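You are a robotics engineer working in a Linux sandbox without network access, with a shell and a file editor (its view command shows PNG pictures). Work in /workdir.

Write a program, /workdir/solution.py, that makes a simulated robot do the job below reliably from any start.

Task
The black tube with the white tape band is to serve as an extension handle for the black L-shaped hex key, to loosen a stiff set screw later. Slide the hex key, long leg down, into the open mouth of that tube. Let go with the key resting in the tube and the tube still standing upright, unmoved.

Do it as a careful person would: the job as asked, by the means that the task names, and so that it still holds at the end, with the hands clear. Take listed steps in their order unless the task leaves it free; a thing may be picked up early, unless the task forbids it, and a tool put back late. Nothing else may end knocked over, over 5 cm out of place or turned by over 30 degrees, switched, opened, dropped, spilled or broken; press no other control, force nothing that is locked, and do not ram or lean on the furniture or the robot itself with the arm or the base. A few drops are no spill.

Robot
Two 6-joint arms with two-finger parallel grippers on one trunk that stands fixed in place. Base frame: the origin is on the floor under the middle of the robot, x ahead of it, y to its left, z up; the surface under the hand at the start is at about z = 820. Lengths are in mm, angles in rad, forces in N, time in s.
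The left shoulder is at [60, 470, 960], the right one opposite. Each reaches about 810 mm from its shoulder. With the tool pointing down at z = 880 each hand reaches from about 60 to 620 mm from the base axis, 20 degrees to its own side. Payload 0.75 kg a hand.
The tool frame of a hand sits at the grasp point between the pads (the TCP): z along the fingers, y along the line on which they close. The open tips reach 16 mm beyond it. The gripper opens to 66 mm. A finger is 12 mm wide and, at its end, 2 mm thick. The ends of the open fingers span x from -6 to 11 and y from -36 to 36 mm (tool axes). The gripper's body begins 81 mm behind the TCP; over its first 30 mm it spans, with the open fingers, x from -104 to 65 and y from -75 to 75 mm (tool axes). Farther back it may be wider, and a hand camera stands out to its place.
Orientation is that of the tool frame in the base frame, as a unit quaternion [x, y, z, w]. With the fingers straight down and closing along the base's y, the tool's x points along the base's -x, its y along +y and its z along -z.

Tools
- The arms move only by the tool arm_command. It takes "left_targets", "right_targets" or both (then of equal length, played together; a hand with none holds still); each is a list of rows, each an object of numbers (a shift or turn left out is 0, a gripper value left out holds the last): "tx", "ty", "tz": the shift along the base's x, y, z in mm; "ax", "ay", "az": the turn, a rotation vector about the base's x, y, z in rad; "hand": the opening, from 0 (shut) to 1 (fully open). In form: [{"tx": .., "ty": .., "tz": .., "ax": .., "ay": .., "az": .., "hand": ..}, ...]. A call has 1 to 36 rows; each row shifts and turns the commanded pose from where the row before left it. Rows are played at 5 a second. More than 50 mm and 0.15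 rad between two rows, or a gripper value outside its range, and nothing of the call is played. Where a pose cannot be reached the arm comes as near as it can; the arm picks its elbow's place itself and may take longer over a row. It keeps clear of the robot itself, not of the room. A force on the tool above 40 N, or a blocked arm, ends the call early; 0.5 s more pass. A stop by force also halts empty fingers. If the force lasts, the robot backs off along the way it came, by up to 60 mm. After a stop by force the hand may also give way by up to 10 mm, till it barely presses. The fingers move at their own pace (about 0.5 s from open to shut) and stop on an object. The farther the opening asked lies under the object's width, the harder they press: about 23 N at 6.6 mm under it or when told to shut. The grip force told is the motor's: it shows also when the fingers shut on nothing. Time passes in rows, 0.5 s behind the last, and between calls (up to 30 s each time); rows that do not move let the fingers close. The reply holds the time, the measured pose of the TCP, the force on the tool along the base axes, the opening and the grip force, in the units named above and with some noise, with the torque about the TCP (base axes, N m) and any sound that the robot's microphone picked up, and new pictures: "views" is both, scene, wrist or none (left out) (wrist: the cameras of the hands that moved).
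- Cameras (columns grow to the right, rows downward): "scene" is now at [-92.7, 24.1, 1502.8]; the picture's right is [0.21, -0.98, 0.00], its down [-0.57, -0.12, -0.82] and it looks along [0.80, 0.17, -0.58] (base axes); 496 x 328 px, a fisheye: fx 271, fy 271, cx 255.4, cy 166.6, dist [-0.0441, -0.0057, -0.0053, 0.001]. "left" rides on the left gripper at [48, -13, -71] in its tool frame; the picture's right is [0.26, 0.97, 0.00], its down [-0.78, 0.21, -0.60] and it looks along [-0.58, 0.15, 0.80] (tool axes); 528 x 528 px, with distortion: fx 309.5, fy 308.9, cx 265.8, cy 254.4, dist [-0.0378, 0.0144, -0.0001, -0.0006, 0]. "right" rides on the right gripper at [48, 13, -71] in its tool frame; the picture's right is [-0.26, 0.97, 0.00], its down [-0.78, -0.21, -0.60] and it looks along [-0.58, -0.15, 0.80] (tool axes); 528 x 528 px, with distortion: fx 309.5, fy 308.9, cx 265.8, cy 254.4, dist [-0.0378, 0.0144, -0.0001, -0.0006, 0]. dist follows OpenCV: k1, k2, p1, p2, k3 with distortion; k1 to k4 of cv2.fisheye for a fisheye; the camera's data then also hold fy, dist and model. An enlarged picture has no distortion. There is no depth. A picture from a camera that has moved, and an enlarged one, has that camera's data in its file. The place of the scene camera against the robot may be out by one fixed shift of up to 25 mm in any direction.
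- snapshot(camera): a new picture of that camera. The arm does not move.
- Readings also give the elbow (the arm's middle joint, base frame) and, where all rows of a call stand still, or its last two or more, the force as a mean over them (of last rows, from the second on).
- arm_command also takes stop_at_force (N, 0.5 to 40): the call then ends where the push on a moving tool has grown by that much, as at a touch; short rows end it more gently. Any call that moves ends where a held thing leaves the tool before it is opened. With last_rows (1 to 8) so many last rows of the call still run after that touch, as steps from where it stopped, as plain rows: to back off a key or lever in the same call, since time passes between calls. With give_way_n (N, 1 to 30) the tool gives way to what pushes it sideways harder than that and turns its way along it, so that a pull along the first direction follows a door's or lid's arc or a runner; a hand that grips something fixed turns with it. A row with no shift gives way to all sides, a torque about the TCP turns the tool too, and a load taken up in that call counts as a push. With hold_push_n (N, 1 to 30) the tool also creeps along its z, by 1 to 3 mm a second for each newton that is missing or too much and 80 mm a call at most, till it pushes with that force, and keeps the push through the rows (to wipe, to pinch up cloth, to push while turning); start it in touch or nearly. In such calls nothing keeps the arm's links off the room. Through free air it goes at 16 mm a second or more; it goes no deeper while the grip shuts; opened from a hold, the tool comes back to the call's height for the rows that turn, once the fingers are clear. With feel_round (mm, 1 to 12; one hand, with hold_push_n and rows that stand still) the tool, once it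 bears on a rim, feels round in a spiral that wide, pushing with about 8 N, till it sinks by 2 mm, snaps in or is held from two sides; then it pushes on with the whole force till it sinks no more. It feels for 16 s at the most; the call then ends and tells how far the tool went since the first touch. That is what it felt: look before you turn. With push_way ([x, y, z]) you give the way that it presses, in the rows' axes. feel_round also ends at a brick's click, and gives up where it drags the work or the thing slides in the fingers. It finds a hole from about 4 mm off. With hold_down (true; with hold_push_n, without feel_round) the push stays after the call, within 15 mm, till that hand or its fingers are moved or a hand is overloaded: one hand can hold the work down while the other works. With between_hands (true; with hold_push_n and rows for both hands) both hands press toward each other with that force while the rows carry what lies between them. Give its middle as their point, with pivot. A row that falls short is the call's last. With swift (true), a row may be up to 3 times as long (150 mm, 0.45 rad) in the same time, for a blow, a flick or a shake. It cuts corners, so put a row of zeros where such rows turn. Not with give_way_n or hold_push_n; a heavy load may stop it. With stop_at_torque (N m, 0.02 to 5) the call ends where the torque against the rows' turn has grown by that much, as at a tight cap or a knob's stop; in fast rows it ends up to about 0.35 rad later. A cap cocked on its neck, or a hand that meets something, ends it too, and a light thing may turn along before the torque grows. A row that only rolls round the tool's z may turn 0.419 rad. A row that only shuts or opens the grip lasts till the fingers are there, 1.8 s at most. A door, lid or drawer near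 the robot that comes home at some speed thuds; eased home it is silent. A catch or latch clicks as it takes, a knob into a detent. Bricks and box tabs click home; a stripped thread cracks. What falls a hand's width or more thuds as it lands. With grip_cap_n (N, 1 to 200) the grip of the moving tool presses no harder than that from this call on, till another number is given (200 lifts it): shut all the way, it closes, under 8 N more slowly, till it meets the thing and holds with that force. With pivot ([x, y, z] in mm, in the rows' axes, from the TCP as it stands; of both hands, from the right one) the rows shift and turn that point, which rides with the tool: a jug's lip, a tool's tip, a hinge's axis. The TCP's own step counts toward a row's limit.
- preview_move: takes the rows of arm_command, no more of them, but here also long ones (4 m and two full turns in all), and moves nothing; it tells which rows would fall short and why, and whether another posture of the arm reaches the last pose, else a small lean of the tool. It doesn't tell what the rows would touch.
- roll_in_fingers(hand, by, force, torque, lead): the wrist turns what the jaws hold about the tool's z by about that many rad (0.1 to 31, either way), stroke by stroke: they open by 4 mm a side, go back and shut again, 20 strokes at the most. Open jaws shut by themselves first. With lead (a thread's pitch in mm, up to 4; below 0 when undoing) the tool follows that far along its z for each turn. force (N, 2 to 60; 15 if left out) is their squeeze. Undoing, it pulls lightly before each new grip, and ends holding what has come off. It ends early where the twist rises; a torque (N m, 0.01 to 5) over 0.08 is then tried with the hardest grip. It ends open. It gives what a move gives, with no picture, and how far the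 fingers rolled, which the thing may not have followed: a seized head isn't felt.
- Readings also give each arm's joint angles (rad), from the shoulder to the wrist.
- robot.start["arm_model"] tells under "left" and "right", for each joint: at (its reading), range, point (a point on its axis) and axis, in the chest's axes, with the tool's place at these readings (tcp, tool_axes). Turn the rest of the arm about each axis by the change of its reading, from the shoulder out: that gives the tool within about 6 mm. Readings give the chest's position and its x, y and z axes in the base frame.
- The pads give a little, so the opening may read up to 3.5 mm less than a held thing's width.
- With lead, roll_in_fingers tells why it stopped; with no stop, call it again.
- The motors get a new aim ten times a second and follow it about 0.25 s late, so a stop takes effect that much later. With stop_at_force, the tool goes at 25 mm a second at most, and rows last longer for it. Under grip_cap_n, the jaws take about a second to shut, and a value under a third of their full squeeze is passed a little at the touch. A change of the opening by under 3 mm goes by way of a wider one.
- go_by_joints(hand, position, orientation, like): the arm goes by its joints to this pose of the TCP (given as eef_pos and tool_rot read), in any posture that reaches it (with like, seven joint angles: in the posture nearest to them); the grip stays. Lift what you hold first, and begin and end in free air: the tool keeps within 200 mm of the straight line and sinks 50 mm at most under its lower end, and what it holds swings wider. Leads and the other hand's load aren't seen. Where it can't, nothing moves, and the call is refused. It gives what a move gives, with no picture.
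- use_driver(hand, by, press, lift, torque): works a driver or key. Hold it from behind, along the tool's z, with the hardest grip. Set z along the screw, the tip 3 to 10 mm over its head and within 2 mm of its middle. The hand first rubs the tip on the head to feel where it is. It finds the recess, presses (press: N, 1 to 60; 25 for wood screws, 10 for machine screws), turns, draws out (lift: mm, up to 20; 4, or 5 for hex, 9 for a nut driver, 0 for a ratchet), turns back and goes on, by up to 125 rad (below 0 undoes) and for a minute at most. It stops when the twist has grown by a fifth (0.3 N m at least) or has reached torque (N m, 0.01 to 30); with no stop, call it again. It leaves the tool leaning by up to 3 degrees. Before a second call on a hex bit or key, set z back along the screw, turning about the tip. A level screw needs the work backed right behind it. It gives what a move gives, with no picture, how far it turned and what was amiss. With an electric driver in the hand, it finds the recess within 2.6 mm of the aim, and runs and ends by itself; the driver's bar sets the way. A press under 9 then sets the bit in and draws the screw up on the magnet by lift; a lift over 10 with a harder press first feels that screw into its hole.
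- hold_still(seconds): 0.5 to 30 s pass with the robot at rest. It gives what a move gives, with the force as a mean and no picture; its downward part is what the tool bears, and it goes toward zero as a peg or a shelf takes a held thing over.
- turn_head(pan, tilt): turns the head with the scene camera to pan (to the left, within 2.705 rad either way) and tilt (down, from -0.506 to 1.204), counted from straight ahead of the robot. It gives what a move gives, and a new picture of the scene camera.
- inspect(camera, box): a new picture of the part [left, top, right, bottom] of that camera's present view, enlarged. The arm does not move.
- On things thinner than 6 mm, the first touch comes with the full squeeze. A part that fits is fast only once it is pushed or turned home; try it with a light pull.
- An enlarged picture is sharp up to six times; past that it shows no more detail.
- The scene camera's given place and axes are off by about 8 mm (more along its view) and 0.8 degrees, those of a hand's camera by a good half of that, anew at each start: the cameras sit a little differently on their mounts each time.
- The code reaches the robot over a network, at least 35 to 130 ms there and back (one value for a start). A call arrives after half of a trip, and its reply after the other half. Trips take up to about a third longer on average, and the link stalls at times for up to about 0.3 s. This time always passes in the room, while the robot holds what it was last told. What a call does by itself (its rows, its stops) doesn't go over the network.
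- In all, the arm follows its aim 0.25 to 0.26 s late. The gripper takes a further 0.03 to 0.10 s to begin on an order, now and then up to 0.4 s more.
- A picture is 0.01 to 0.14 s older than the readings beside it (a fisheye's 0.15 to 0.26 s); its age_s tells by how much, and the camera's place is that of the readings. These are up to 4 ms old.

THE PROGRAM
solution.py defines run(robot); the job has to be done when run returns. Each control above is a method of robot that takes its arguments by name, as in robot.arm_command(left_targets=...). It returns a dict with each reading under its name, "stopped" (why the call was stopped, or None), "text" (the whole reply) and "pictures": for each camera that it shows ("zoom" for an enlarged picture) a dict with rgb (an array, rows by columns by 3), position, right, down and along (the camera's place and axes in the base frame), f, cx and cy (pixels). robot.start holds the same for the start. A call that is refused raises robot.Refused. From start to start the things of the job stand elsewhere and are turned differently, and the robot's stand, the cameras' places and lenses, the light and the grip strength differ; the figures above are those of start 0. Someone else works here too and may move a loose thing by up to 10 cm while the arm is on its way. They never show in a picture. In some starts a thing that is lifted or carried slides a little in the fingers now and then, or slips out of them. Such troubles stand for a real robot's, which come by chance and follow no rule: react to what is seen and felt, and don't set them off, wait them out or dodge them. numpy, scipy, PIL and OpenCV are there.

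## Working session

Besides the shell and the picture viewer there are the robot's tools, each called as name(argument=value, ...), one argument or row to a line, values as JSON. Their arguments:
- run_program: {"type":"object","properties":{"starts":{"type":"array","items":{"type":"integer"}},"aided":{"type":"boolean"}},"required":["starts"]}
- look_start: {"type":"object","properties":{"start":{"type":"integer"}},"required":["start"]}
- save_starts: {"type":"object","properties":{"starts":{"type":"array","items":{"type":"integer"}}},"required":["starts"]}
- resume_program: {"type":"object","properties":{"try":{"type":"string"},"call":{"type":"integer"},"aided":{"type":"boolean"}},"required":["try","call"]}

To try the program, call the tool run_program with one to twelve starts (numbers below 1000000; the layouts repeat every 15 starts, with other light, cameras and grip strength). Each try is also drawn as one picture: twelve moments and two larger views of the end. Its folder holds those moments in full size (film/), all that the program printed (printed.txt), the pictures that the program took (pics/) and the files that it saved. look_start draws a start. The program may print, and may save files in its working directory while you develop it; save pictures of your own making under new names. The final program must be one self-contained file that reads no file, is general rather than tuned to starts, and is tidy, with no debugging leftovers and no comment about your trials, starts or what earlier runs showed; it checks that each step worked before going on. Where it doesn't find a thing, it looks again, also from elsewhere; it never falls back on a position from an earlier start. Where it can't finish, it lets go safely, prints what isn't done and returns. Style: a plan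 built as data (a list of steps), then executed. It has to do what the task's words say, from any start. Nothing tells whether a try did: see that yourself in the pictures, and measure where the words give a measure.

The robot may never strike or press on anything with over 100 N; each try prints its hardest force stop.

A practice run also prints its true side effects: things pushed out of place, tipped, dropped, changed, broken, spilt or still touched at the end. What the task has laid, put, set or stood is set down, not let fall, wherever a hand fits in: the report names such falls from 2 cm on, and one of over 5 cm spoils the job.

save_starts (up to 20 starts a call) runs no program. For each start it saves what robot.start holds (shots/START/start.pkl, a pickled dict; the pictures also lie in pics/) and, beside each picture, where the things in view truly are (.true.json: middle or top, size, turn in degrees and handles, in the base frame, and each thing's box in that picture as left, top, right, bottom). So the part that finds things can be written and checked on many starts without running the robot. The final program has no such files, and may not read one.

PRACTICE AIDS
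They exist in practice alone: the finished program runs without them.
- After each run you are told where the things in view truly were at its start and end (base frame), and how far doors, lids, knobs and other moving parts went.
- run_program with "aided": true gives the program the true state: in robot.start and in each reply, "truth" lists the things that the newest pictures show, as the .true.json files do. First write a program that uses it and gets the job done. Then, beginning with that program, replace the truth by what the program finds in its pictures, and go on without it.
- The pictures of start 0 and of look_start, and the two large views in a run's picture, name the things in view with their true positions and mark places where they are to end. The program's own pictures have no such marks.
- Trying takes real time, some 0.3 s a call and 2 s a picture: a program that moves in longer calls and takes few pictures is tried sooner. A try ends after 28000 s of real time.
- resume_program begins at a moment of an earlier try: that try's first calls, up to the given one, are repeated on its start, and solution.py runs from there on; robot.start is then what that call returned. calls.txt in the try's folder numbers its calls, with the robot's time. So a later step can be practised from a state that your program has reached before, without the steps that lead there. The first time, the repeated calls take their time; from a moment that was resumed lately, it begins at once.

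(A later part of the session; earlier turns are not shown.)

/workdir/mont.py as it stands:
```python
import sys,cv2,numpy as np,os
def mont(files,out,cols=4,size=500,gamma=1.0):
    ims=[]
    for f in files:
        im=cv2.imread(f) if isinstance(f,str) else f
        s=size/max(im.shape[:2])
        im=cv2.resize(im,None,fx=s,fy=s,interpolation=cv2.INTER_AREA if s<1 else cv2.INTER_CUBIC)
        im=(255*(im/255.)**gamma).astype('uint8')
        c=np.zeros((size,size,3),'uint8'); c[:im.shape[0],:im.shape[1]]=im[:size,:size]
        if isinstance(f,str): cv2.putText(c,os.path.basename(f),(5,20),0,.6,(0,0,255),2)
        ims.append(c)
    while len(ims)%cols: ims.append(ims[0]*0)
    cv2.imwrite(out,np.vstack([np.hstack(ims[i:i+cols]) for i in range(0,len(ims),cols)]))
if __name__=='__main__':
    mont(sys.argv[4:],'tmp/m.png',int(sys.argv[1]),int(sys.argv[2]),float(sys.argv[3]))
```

View /workdir/runs/039_start185/film.png

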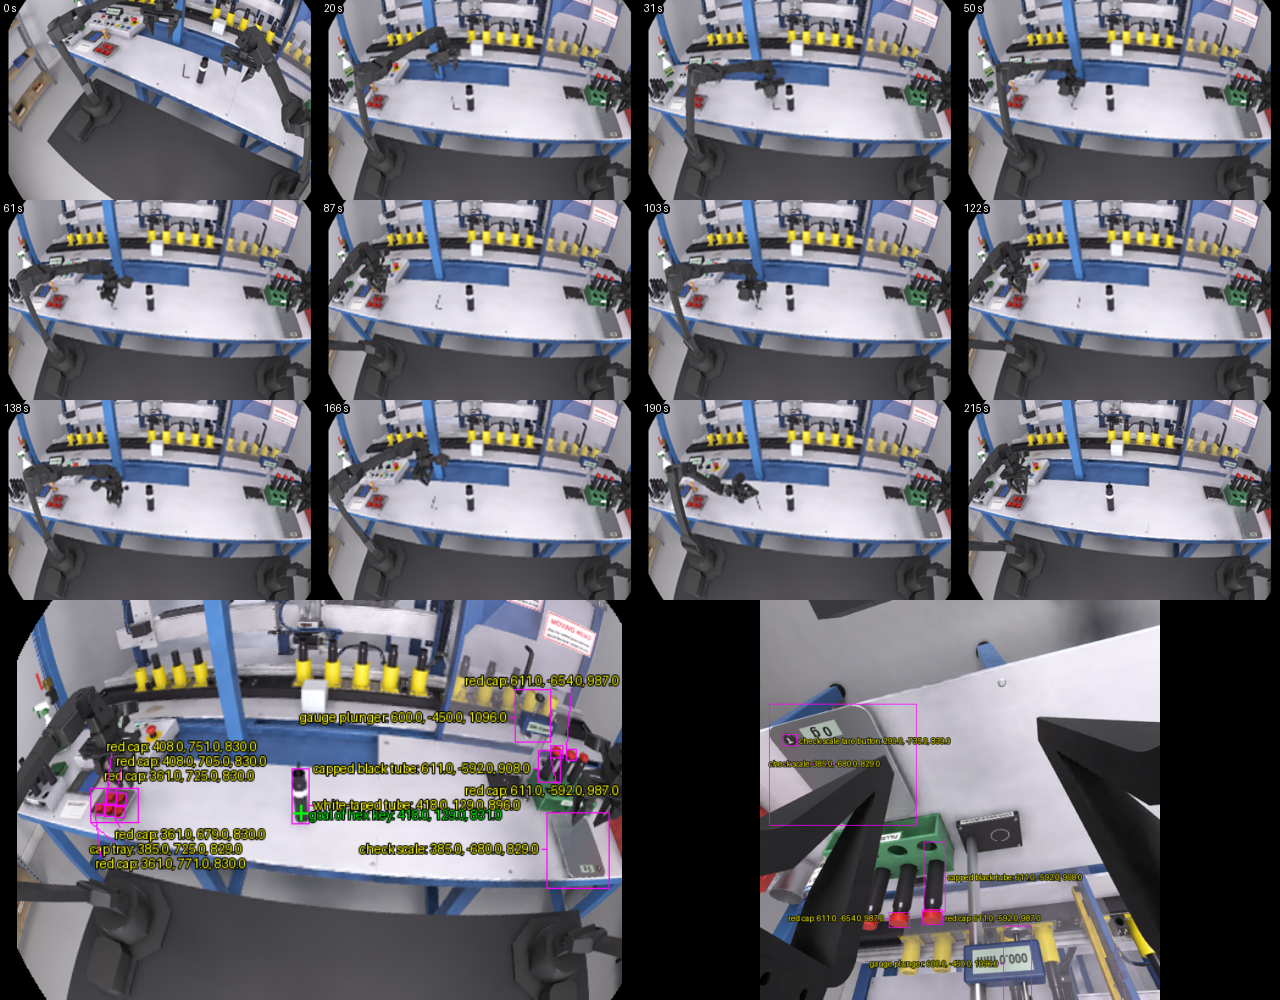

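```bash
cd /workdir && cut -c1-200 runs/039_start185/calls.txt | sed -n 1,110p; echo; cat runs/039_start185/printed.txt; ls runs/039_start185/pics | head -100
```

```text
1 2.1 s turn_head
2 4.5 s arm_command
3 5.2 s go_by_joints
4 10.3 s arm_command
5 11.1 s go_by_joints
6 11.1 s inspect
7 11.2 s inspect
8 19.9 s arm_command
9 20.0 s snapshot
10 20.4 s inspect
11 20.8 s inspect
12 24.1 s arm_command
13 25.3 s arm_command
14 25.3 s inspect
15 25.5 s snapshot
16 27.0 s arm_command
17 27.1 s snapshot
18 28.5 s arm_command
19 28.7 s snapshot
20 30.2 s arm_command
21 31.4 s arm_command
22 32.6 s arm_command
23 34.5 s arm_command
24 35.7 s arm_command
25 37.7 s arm_command
26 37.7 s snapshot
27 37.8 s inspect
28 42.1 s arm_command
29 42.2 s snapshot
30 42.3 s inspect
31 44.1 s arm_command
32 45.5 s arm_command
33 46.7 s arm_command
34 48.6 s arm_command
35 49.8 s arm_command
36 51.8 s arm_command
37 56.0 s arm_command
38 56.1 s snapshot
39 56.2 s inspect
40 56.4 s inspect
41 60.0 s arm_command
42 60.9 s arm_command
43 61.0 s inspect
44 61.2 s snapshot
45 62.8 s arm_command
46 62.8 s snapshot
47 64.3 s arm_command
48 64.3 s snapshot
49 65.8 s arm_command
50 67.2 s arm_command
51 68.3 s arm_command
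52 70.3 s arm_command
53 70.4 s snapshot
54 70.5 s inspect
55 80.2 s arm_command
56 82.4 s arm_command
57 83.6 s arm_command
58 87.2 s arm_command
59 87.9 s go_by_joints
60 88.0 s inspect
61 88.1 s inspect
62 97.0 s arm_command
63 97.1 s snapshot
64 97.2 s inspect
65 97.4 s inspect
66 100.5 s arm_command
67 101.5 s arm_command
68 101.5 s inspect
69 101.7 s snapshot
70 103.2 s arm_command
71 103.2 s snapshot
72 104.7 s arm_command
73 104.8 s snapshot
74 106.2 s arm_command
75 107.4 s arm_command
76 109.2 s arm_command
77 110.3 s arm_command
78 112.8 s arm_command
79 114.9 s arm_command
80 116.1 s arm_command
81 121.9 s arm_command
82 122.7 s go_by_joints
83 122.7 s inspect
84 122.8 s inspect
85 131.1 s arm_command
86 131.2 s snapshot
87 131.3 s inspect
88 131.5 s inspect
89 135.2 s arm_command
90 136.2 s arm_command
91 136.2 s inspect
92 136.4 s snapshot
93 138.1 s arm_command
94 138.2 s snapshot
95 139.7 s arm_command
96 139.8 s snapshot
97 141.2 s arm_command
98 142.4 s arm_command
99 144.0 s arm_command
100 145.2 s arm_command
101 147.1 s arm_command
102 147.2 s snapshot
103 147.3 s inspect
104 151.0 s arm_command
105 151.1 s snapshot
106 151.1 s inspect
107 153.0 s arm_command
108 154.3 s arm_command
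109 155.3 s arm_command
110 156.9 s arm_command

Setback at 'take the key': the key is not seen in the fingers.
Setback at 'free the hands': stopped in row 1 (left hand): the held thing left the tool; the commanded pose is now the measured one.
Setback at 'take the key': stopped in row 7 (left hand): the held thing left the tool; the commanded pose is now the measured one.
Done: the key hangs in the upright tube.
000_left.json
000_left.png
000_right.json
000_right.png
000_scene.json
000_scene.png
001_scene.json
001_scene.png
007_zoom.json
007_zoom.png
008_zoom.json
008_zoom.png
011_left.json
011_left.png
012_zoom.json
012_zoom.png
013_zoom.json
013_zoom.png
017_zoom.json
017_zoom.png
018_left.json
018_left.png
020_left.json
020_left.png
022_left.json
022_left.png
031_left.json
031_left.png
032_zoom.json
032_zoom.png
034_left.json
034_left.png
035_zoom.json
035_zoom.png
046_left.json
046_left.png
047_zoom.json
047_zoom.png
048_zoom.json
048_zoom.png
051_zoom.json
051_zoom.png
052_left.json
052_left.png
055_left.json
055_left.png
057_left.json
057_left.png
063_left.json
063_left.png
064_zoom.json
064_zoom.png
072_zoom.json
072_zoom.png
073_zoom.json
073_zoom.png
076_left.json
076_left.png
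077_zoom.json
077_zoom.png
078_zoom.json
078_zoom.png
081_zoom.json
081_zoom.png
082_left.json
082_left.png
085_left.json
085_left.png
087_left.json
087_left.png
100_zoom.json
100_zoom.png
101_zoom.json
101_zoom.png
104_left.json
104_left.png
105_zoom.json
105_zoom.png
106_zoom.json
106_zoom.png
109_zoom.json
109_zoom.png
110_left.json
110_left.png
113_left.json
113_left.png
115_left.json
115_left.png
122_left.json
122_left.png
123_zoom.json
123_zoom.png
125_left.json
125_left.png
126_zoom.json
126_zoom.png
136_left.json
136_left.png
137_zoom.json
137_zoom.png
```

View /workdir/runs/039_start181/film.png

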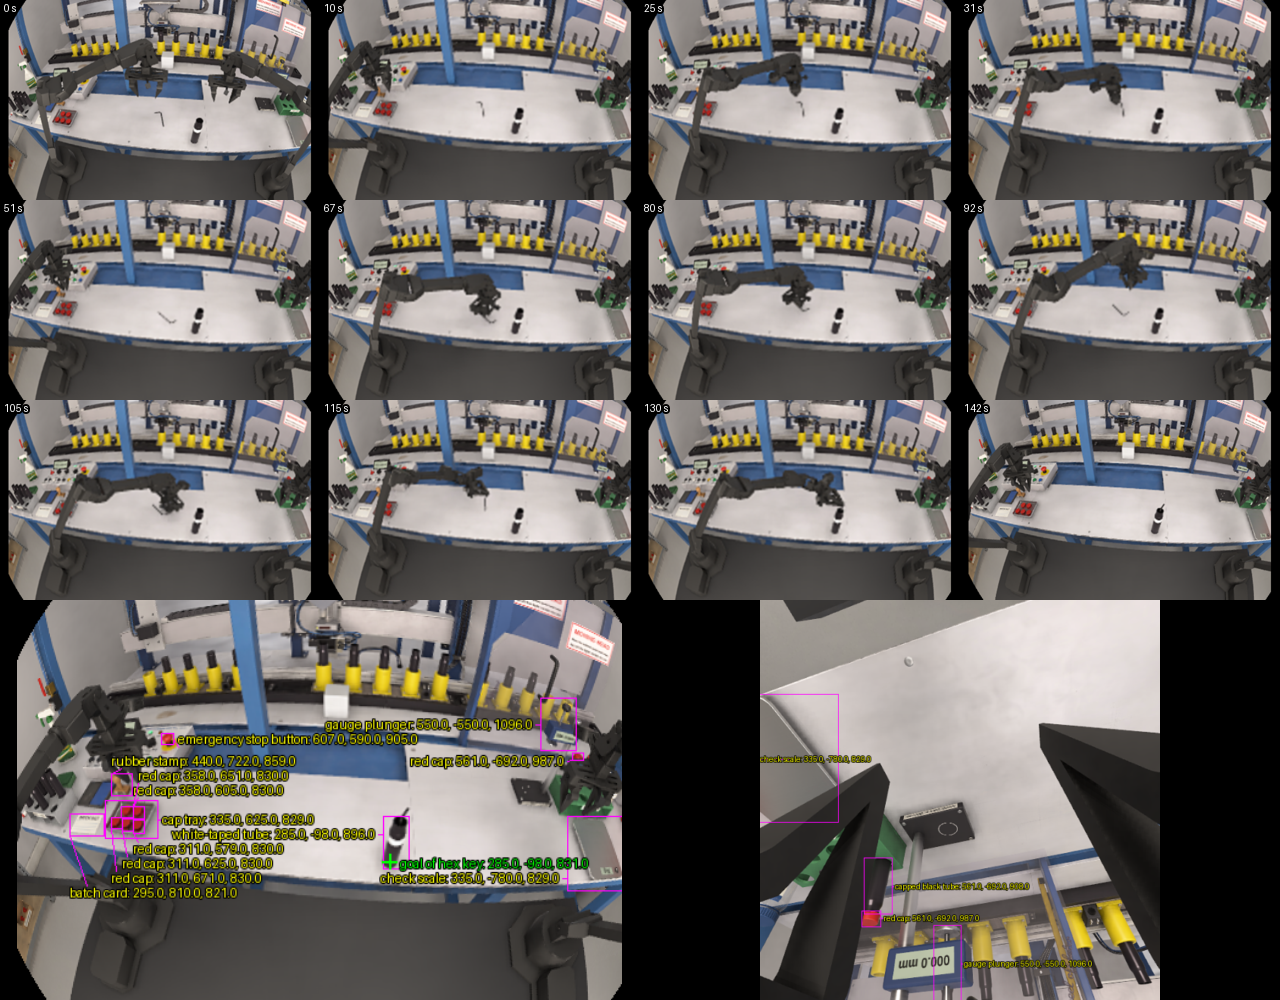

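```bash
cd /workdir && python mont.py 3 420 0.7 runs/039_start185/pics/055_left.png runs/039_start185/pics/057_left.png runs/039_start185/pics/063_left.png runs/039_start185/pics/064_zoom.png runs/039_start185/pics/073_zoom.png runs/039_start185/pics/087_left.png && grep -n "def take_key" -A60 solution.py | head -130
```

```text
1271:    def take_key(self):
1272-        arm, hold = self.arm, self.grasp.hold
1273-        self.believe(self.belief.placing("hold", hold, [2, 0.3, 0.8, 0.03, 0.03, 0.015]).changed(holder=arm.hand))
1274-        self.was_over_mouth = False
1275-        height = arm.land(self.key @ inv(hold))
1276-        if height > 9:
1277-            raise Setback("something stops the hand above the bench")
1278-        arm.grip(0)
1279-        if not arm.holds_key:
1280-            arm.grip(OPENING_TO_GRASP)
1281-            raise Setback("the fingers missed the key")
1282-        arm.glide(backed(arm.tool, 10), raised(backed(arm.tool, 10), CARRY_HEIGHT - 10), step=8.0)
1283-        self.believe(self.belief.forgetting("key"))
1284-        self.watch()
1285-        if self.grasp.final and place(self.hold, KEY_SPINE)[-1, 2] > FINGERTIP[2] - 0.8:
1286-            raise Setback("the key sits too near the fingertips")
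1287-        self.attempt = 0
1288-
1289-    def shift_key(self):
1290-        if self.grasp.final:
1291-            return None
1292-        self.lay_down()
1293-        return "hover over the key"
1294-
1295-    def turn_upright(self):
1296-        arm, planner = self.arm, self.planner
1297-        heading = planner.entry(arm, self.hold)
1298-        if heading is None:
1299-            raise Setback("the key cannot be lowered into the tube as it is held")
1300-        goal = tool_at(SIGHTINGS[0], self.tube, heading, self.hold)
1301-        path = planner.first_route(arm, planner.upendings(arm, self.hold, goal), self.hold)
1302-        arm.go(planner.route(arm, [goal], self.hold) if path is None else path)
1303-        self.watch()
1304-
1305-    def hang_key(self):
1306-        arm = self.arm
1307-        self.expect_key()
1308-        self.draw_out()
1309-        for sighting in SIGHTINGS * 2:
1310-            if norm(difference(self.hold, self.grasp.hold)[1]) > 0.6:
1311-                raise Setback("the key has swung round in the fingers")
1312-            heading = self.planner.entry(arm, self.hold, sighting)
1313-            if heading is not None:
1314-                self.heading = heading
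1315-                arm.go(self.planner.route(arm, [tool_at(sighting, self.tube, heading, self.hold)], self.hold))
1316-                jumped, tube_seen = self.watch()
1317-                if tube_seen and not jumped:
1318-                    return
1319-        raise Setback("the key did not get beside the tube")
1320-
1321-    def aim(self):
1322-        self.expect_key()
1323-        self.was_over_mouth = True
1324-        self.steer(ABOVE_MOUTH, 3.5, 12.0, via=[self.lifted()])
1325-
1326-    def slide_in(self):
1327-        for station in DESCENT:
1328-            self.steer(station, 5.5, 15.0)
1329-        self.steer(ON_RIM, 5.5, 5.0)
1330-
1331-    def let_go(self):
```

View /workdir/tmp/m.png

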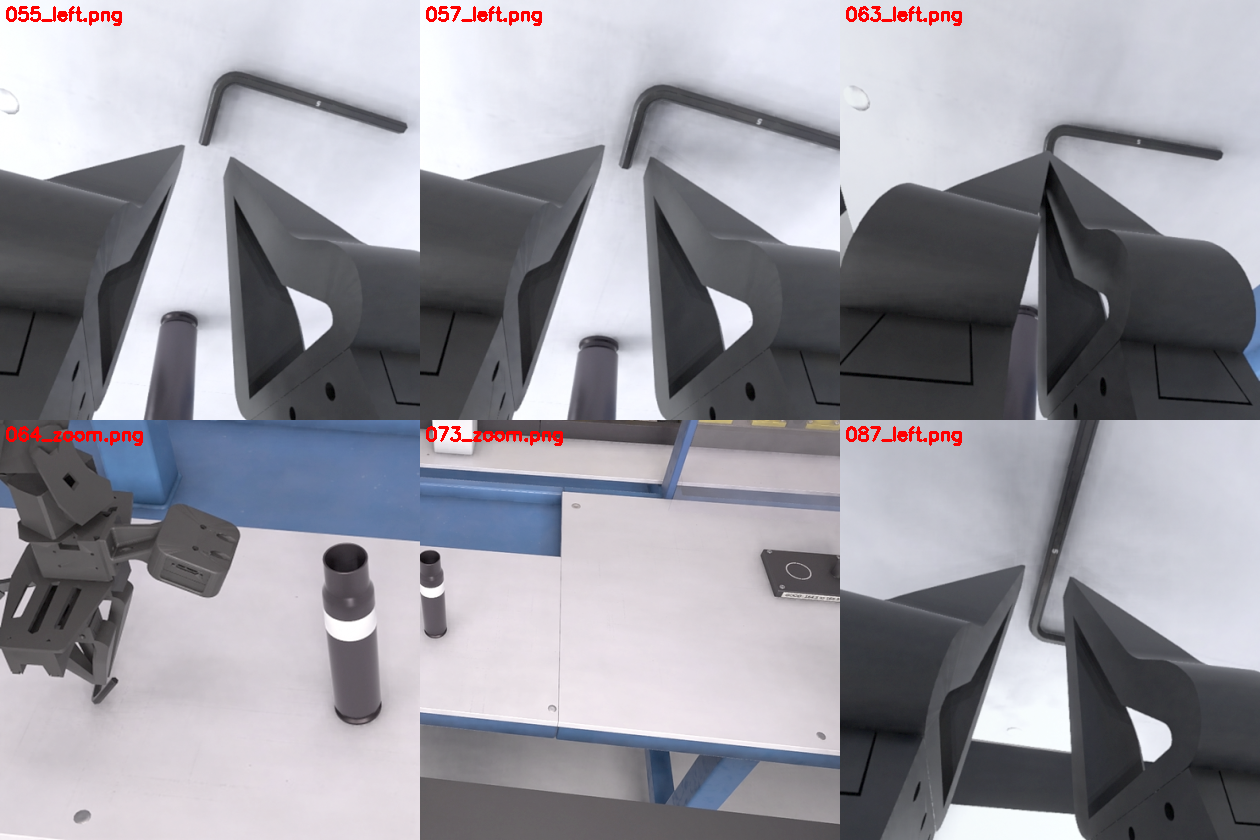

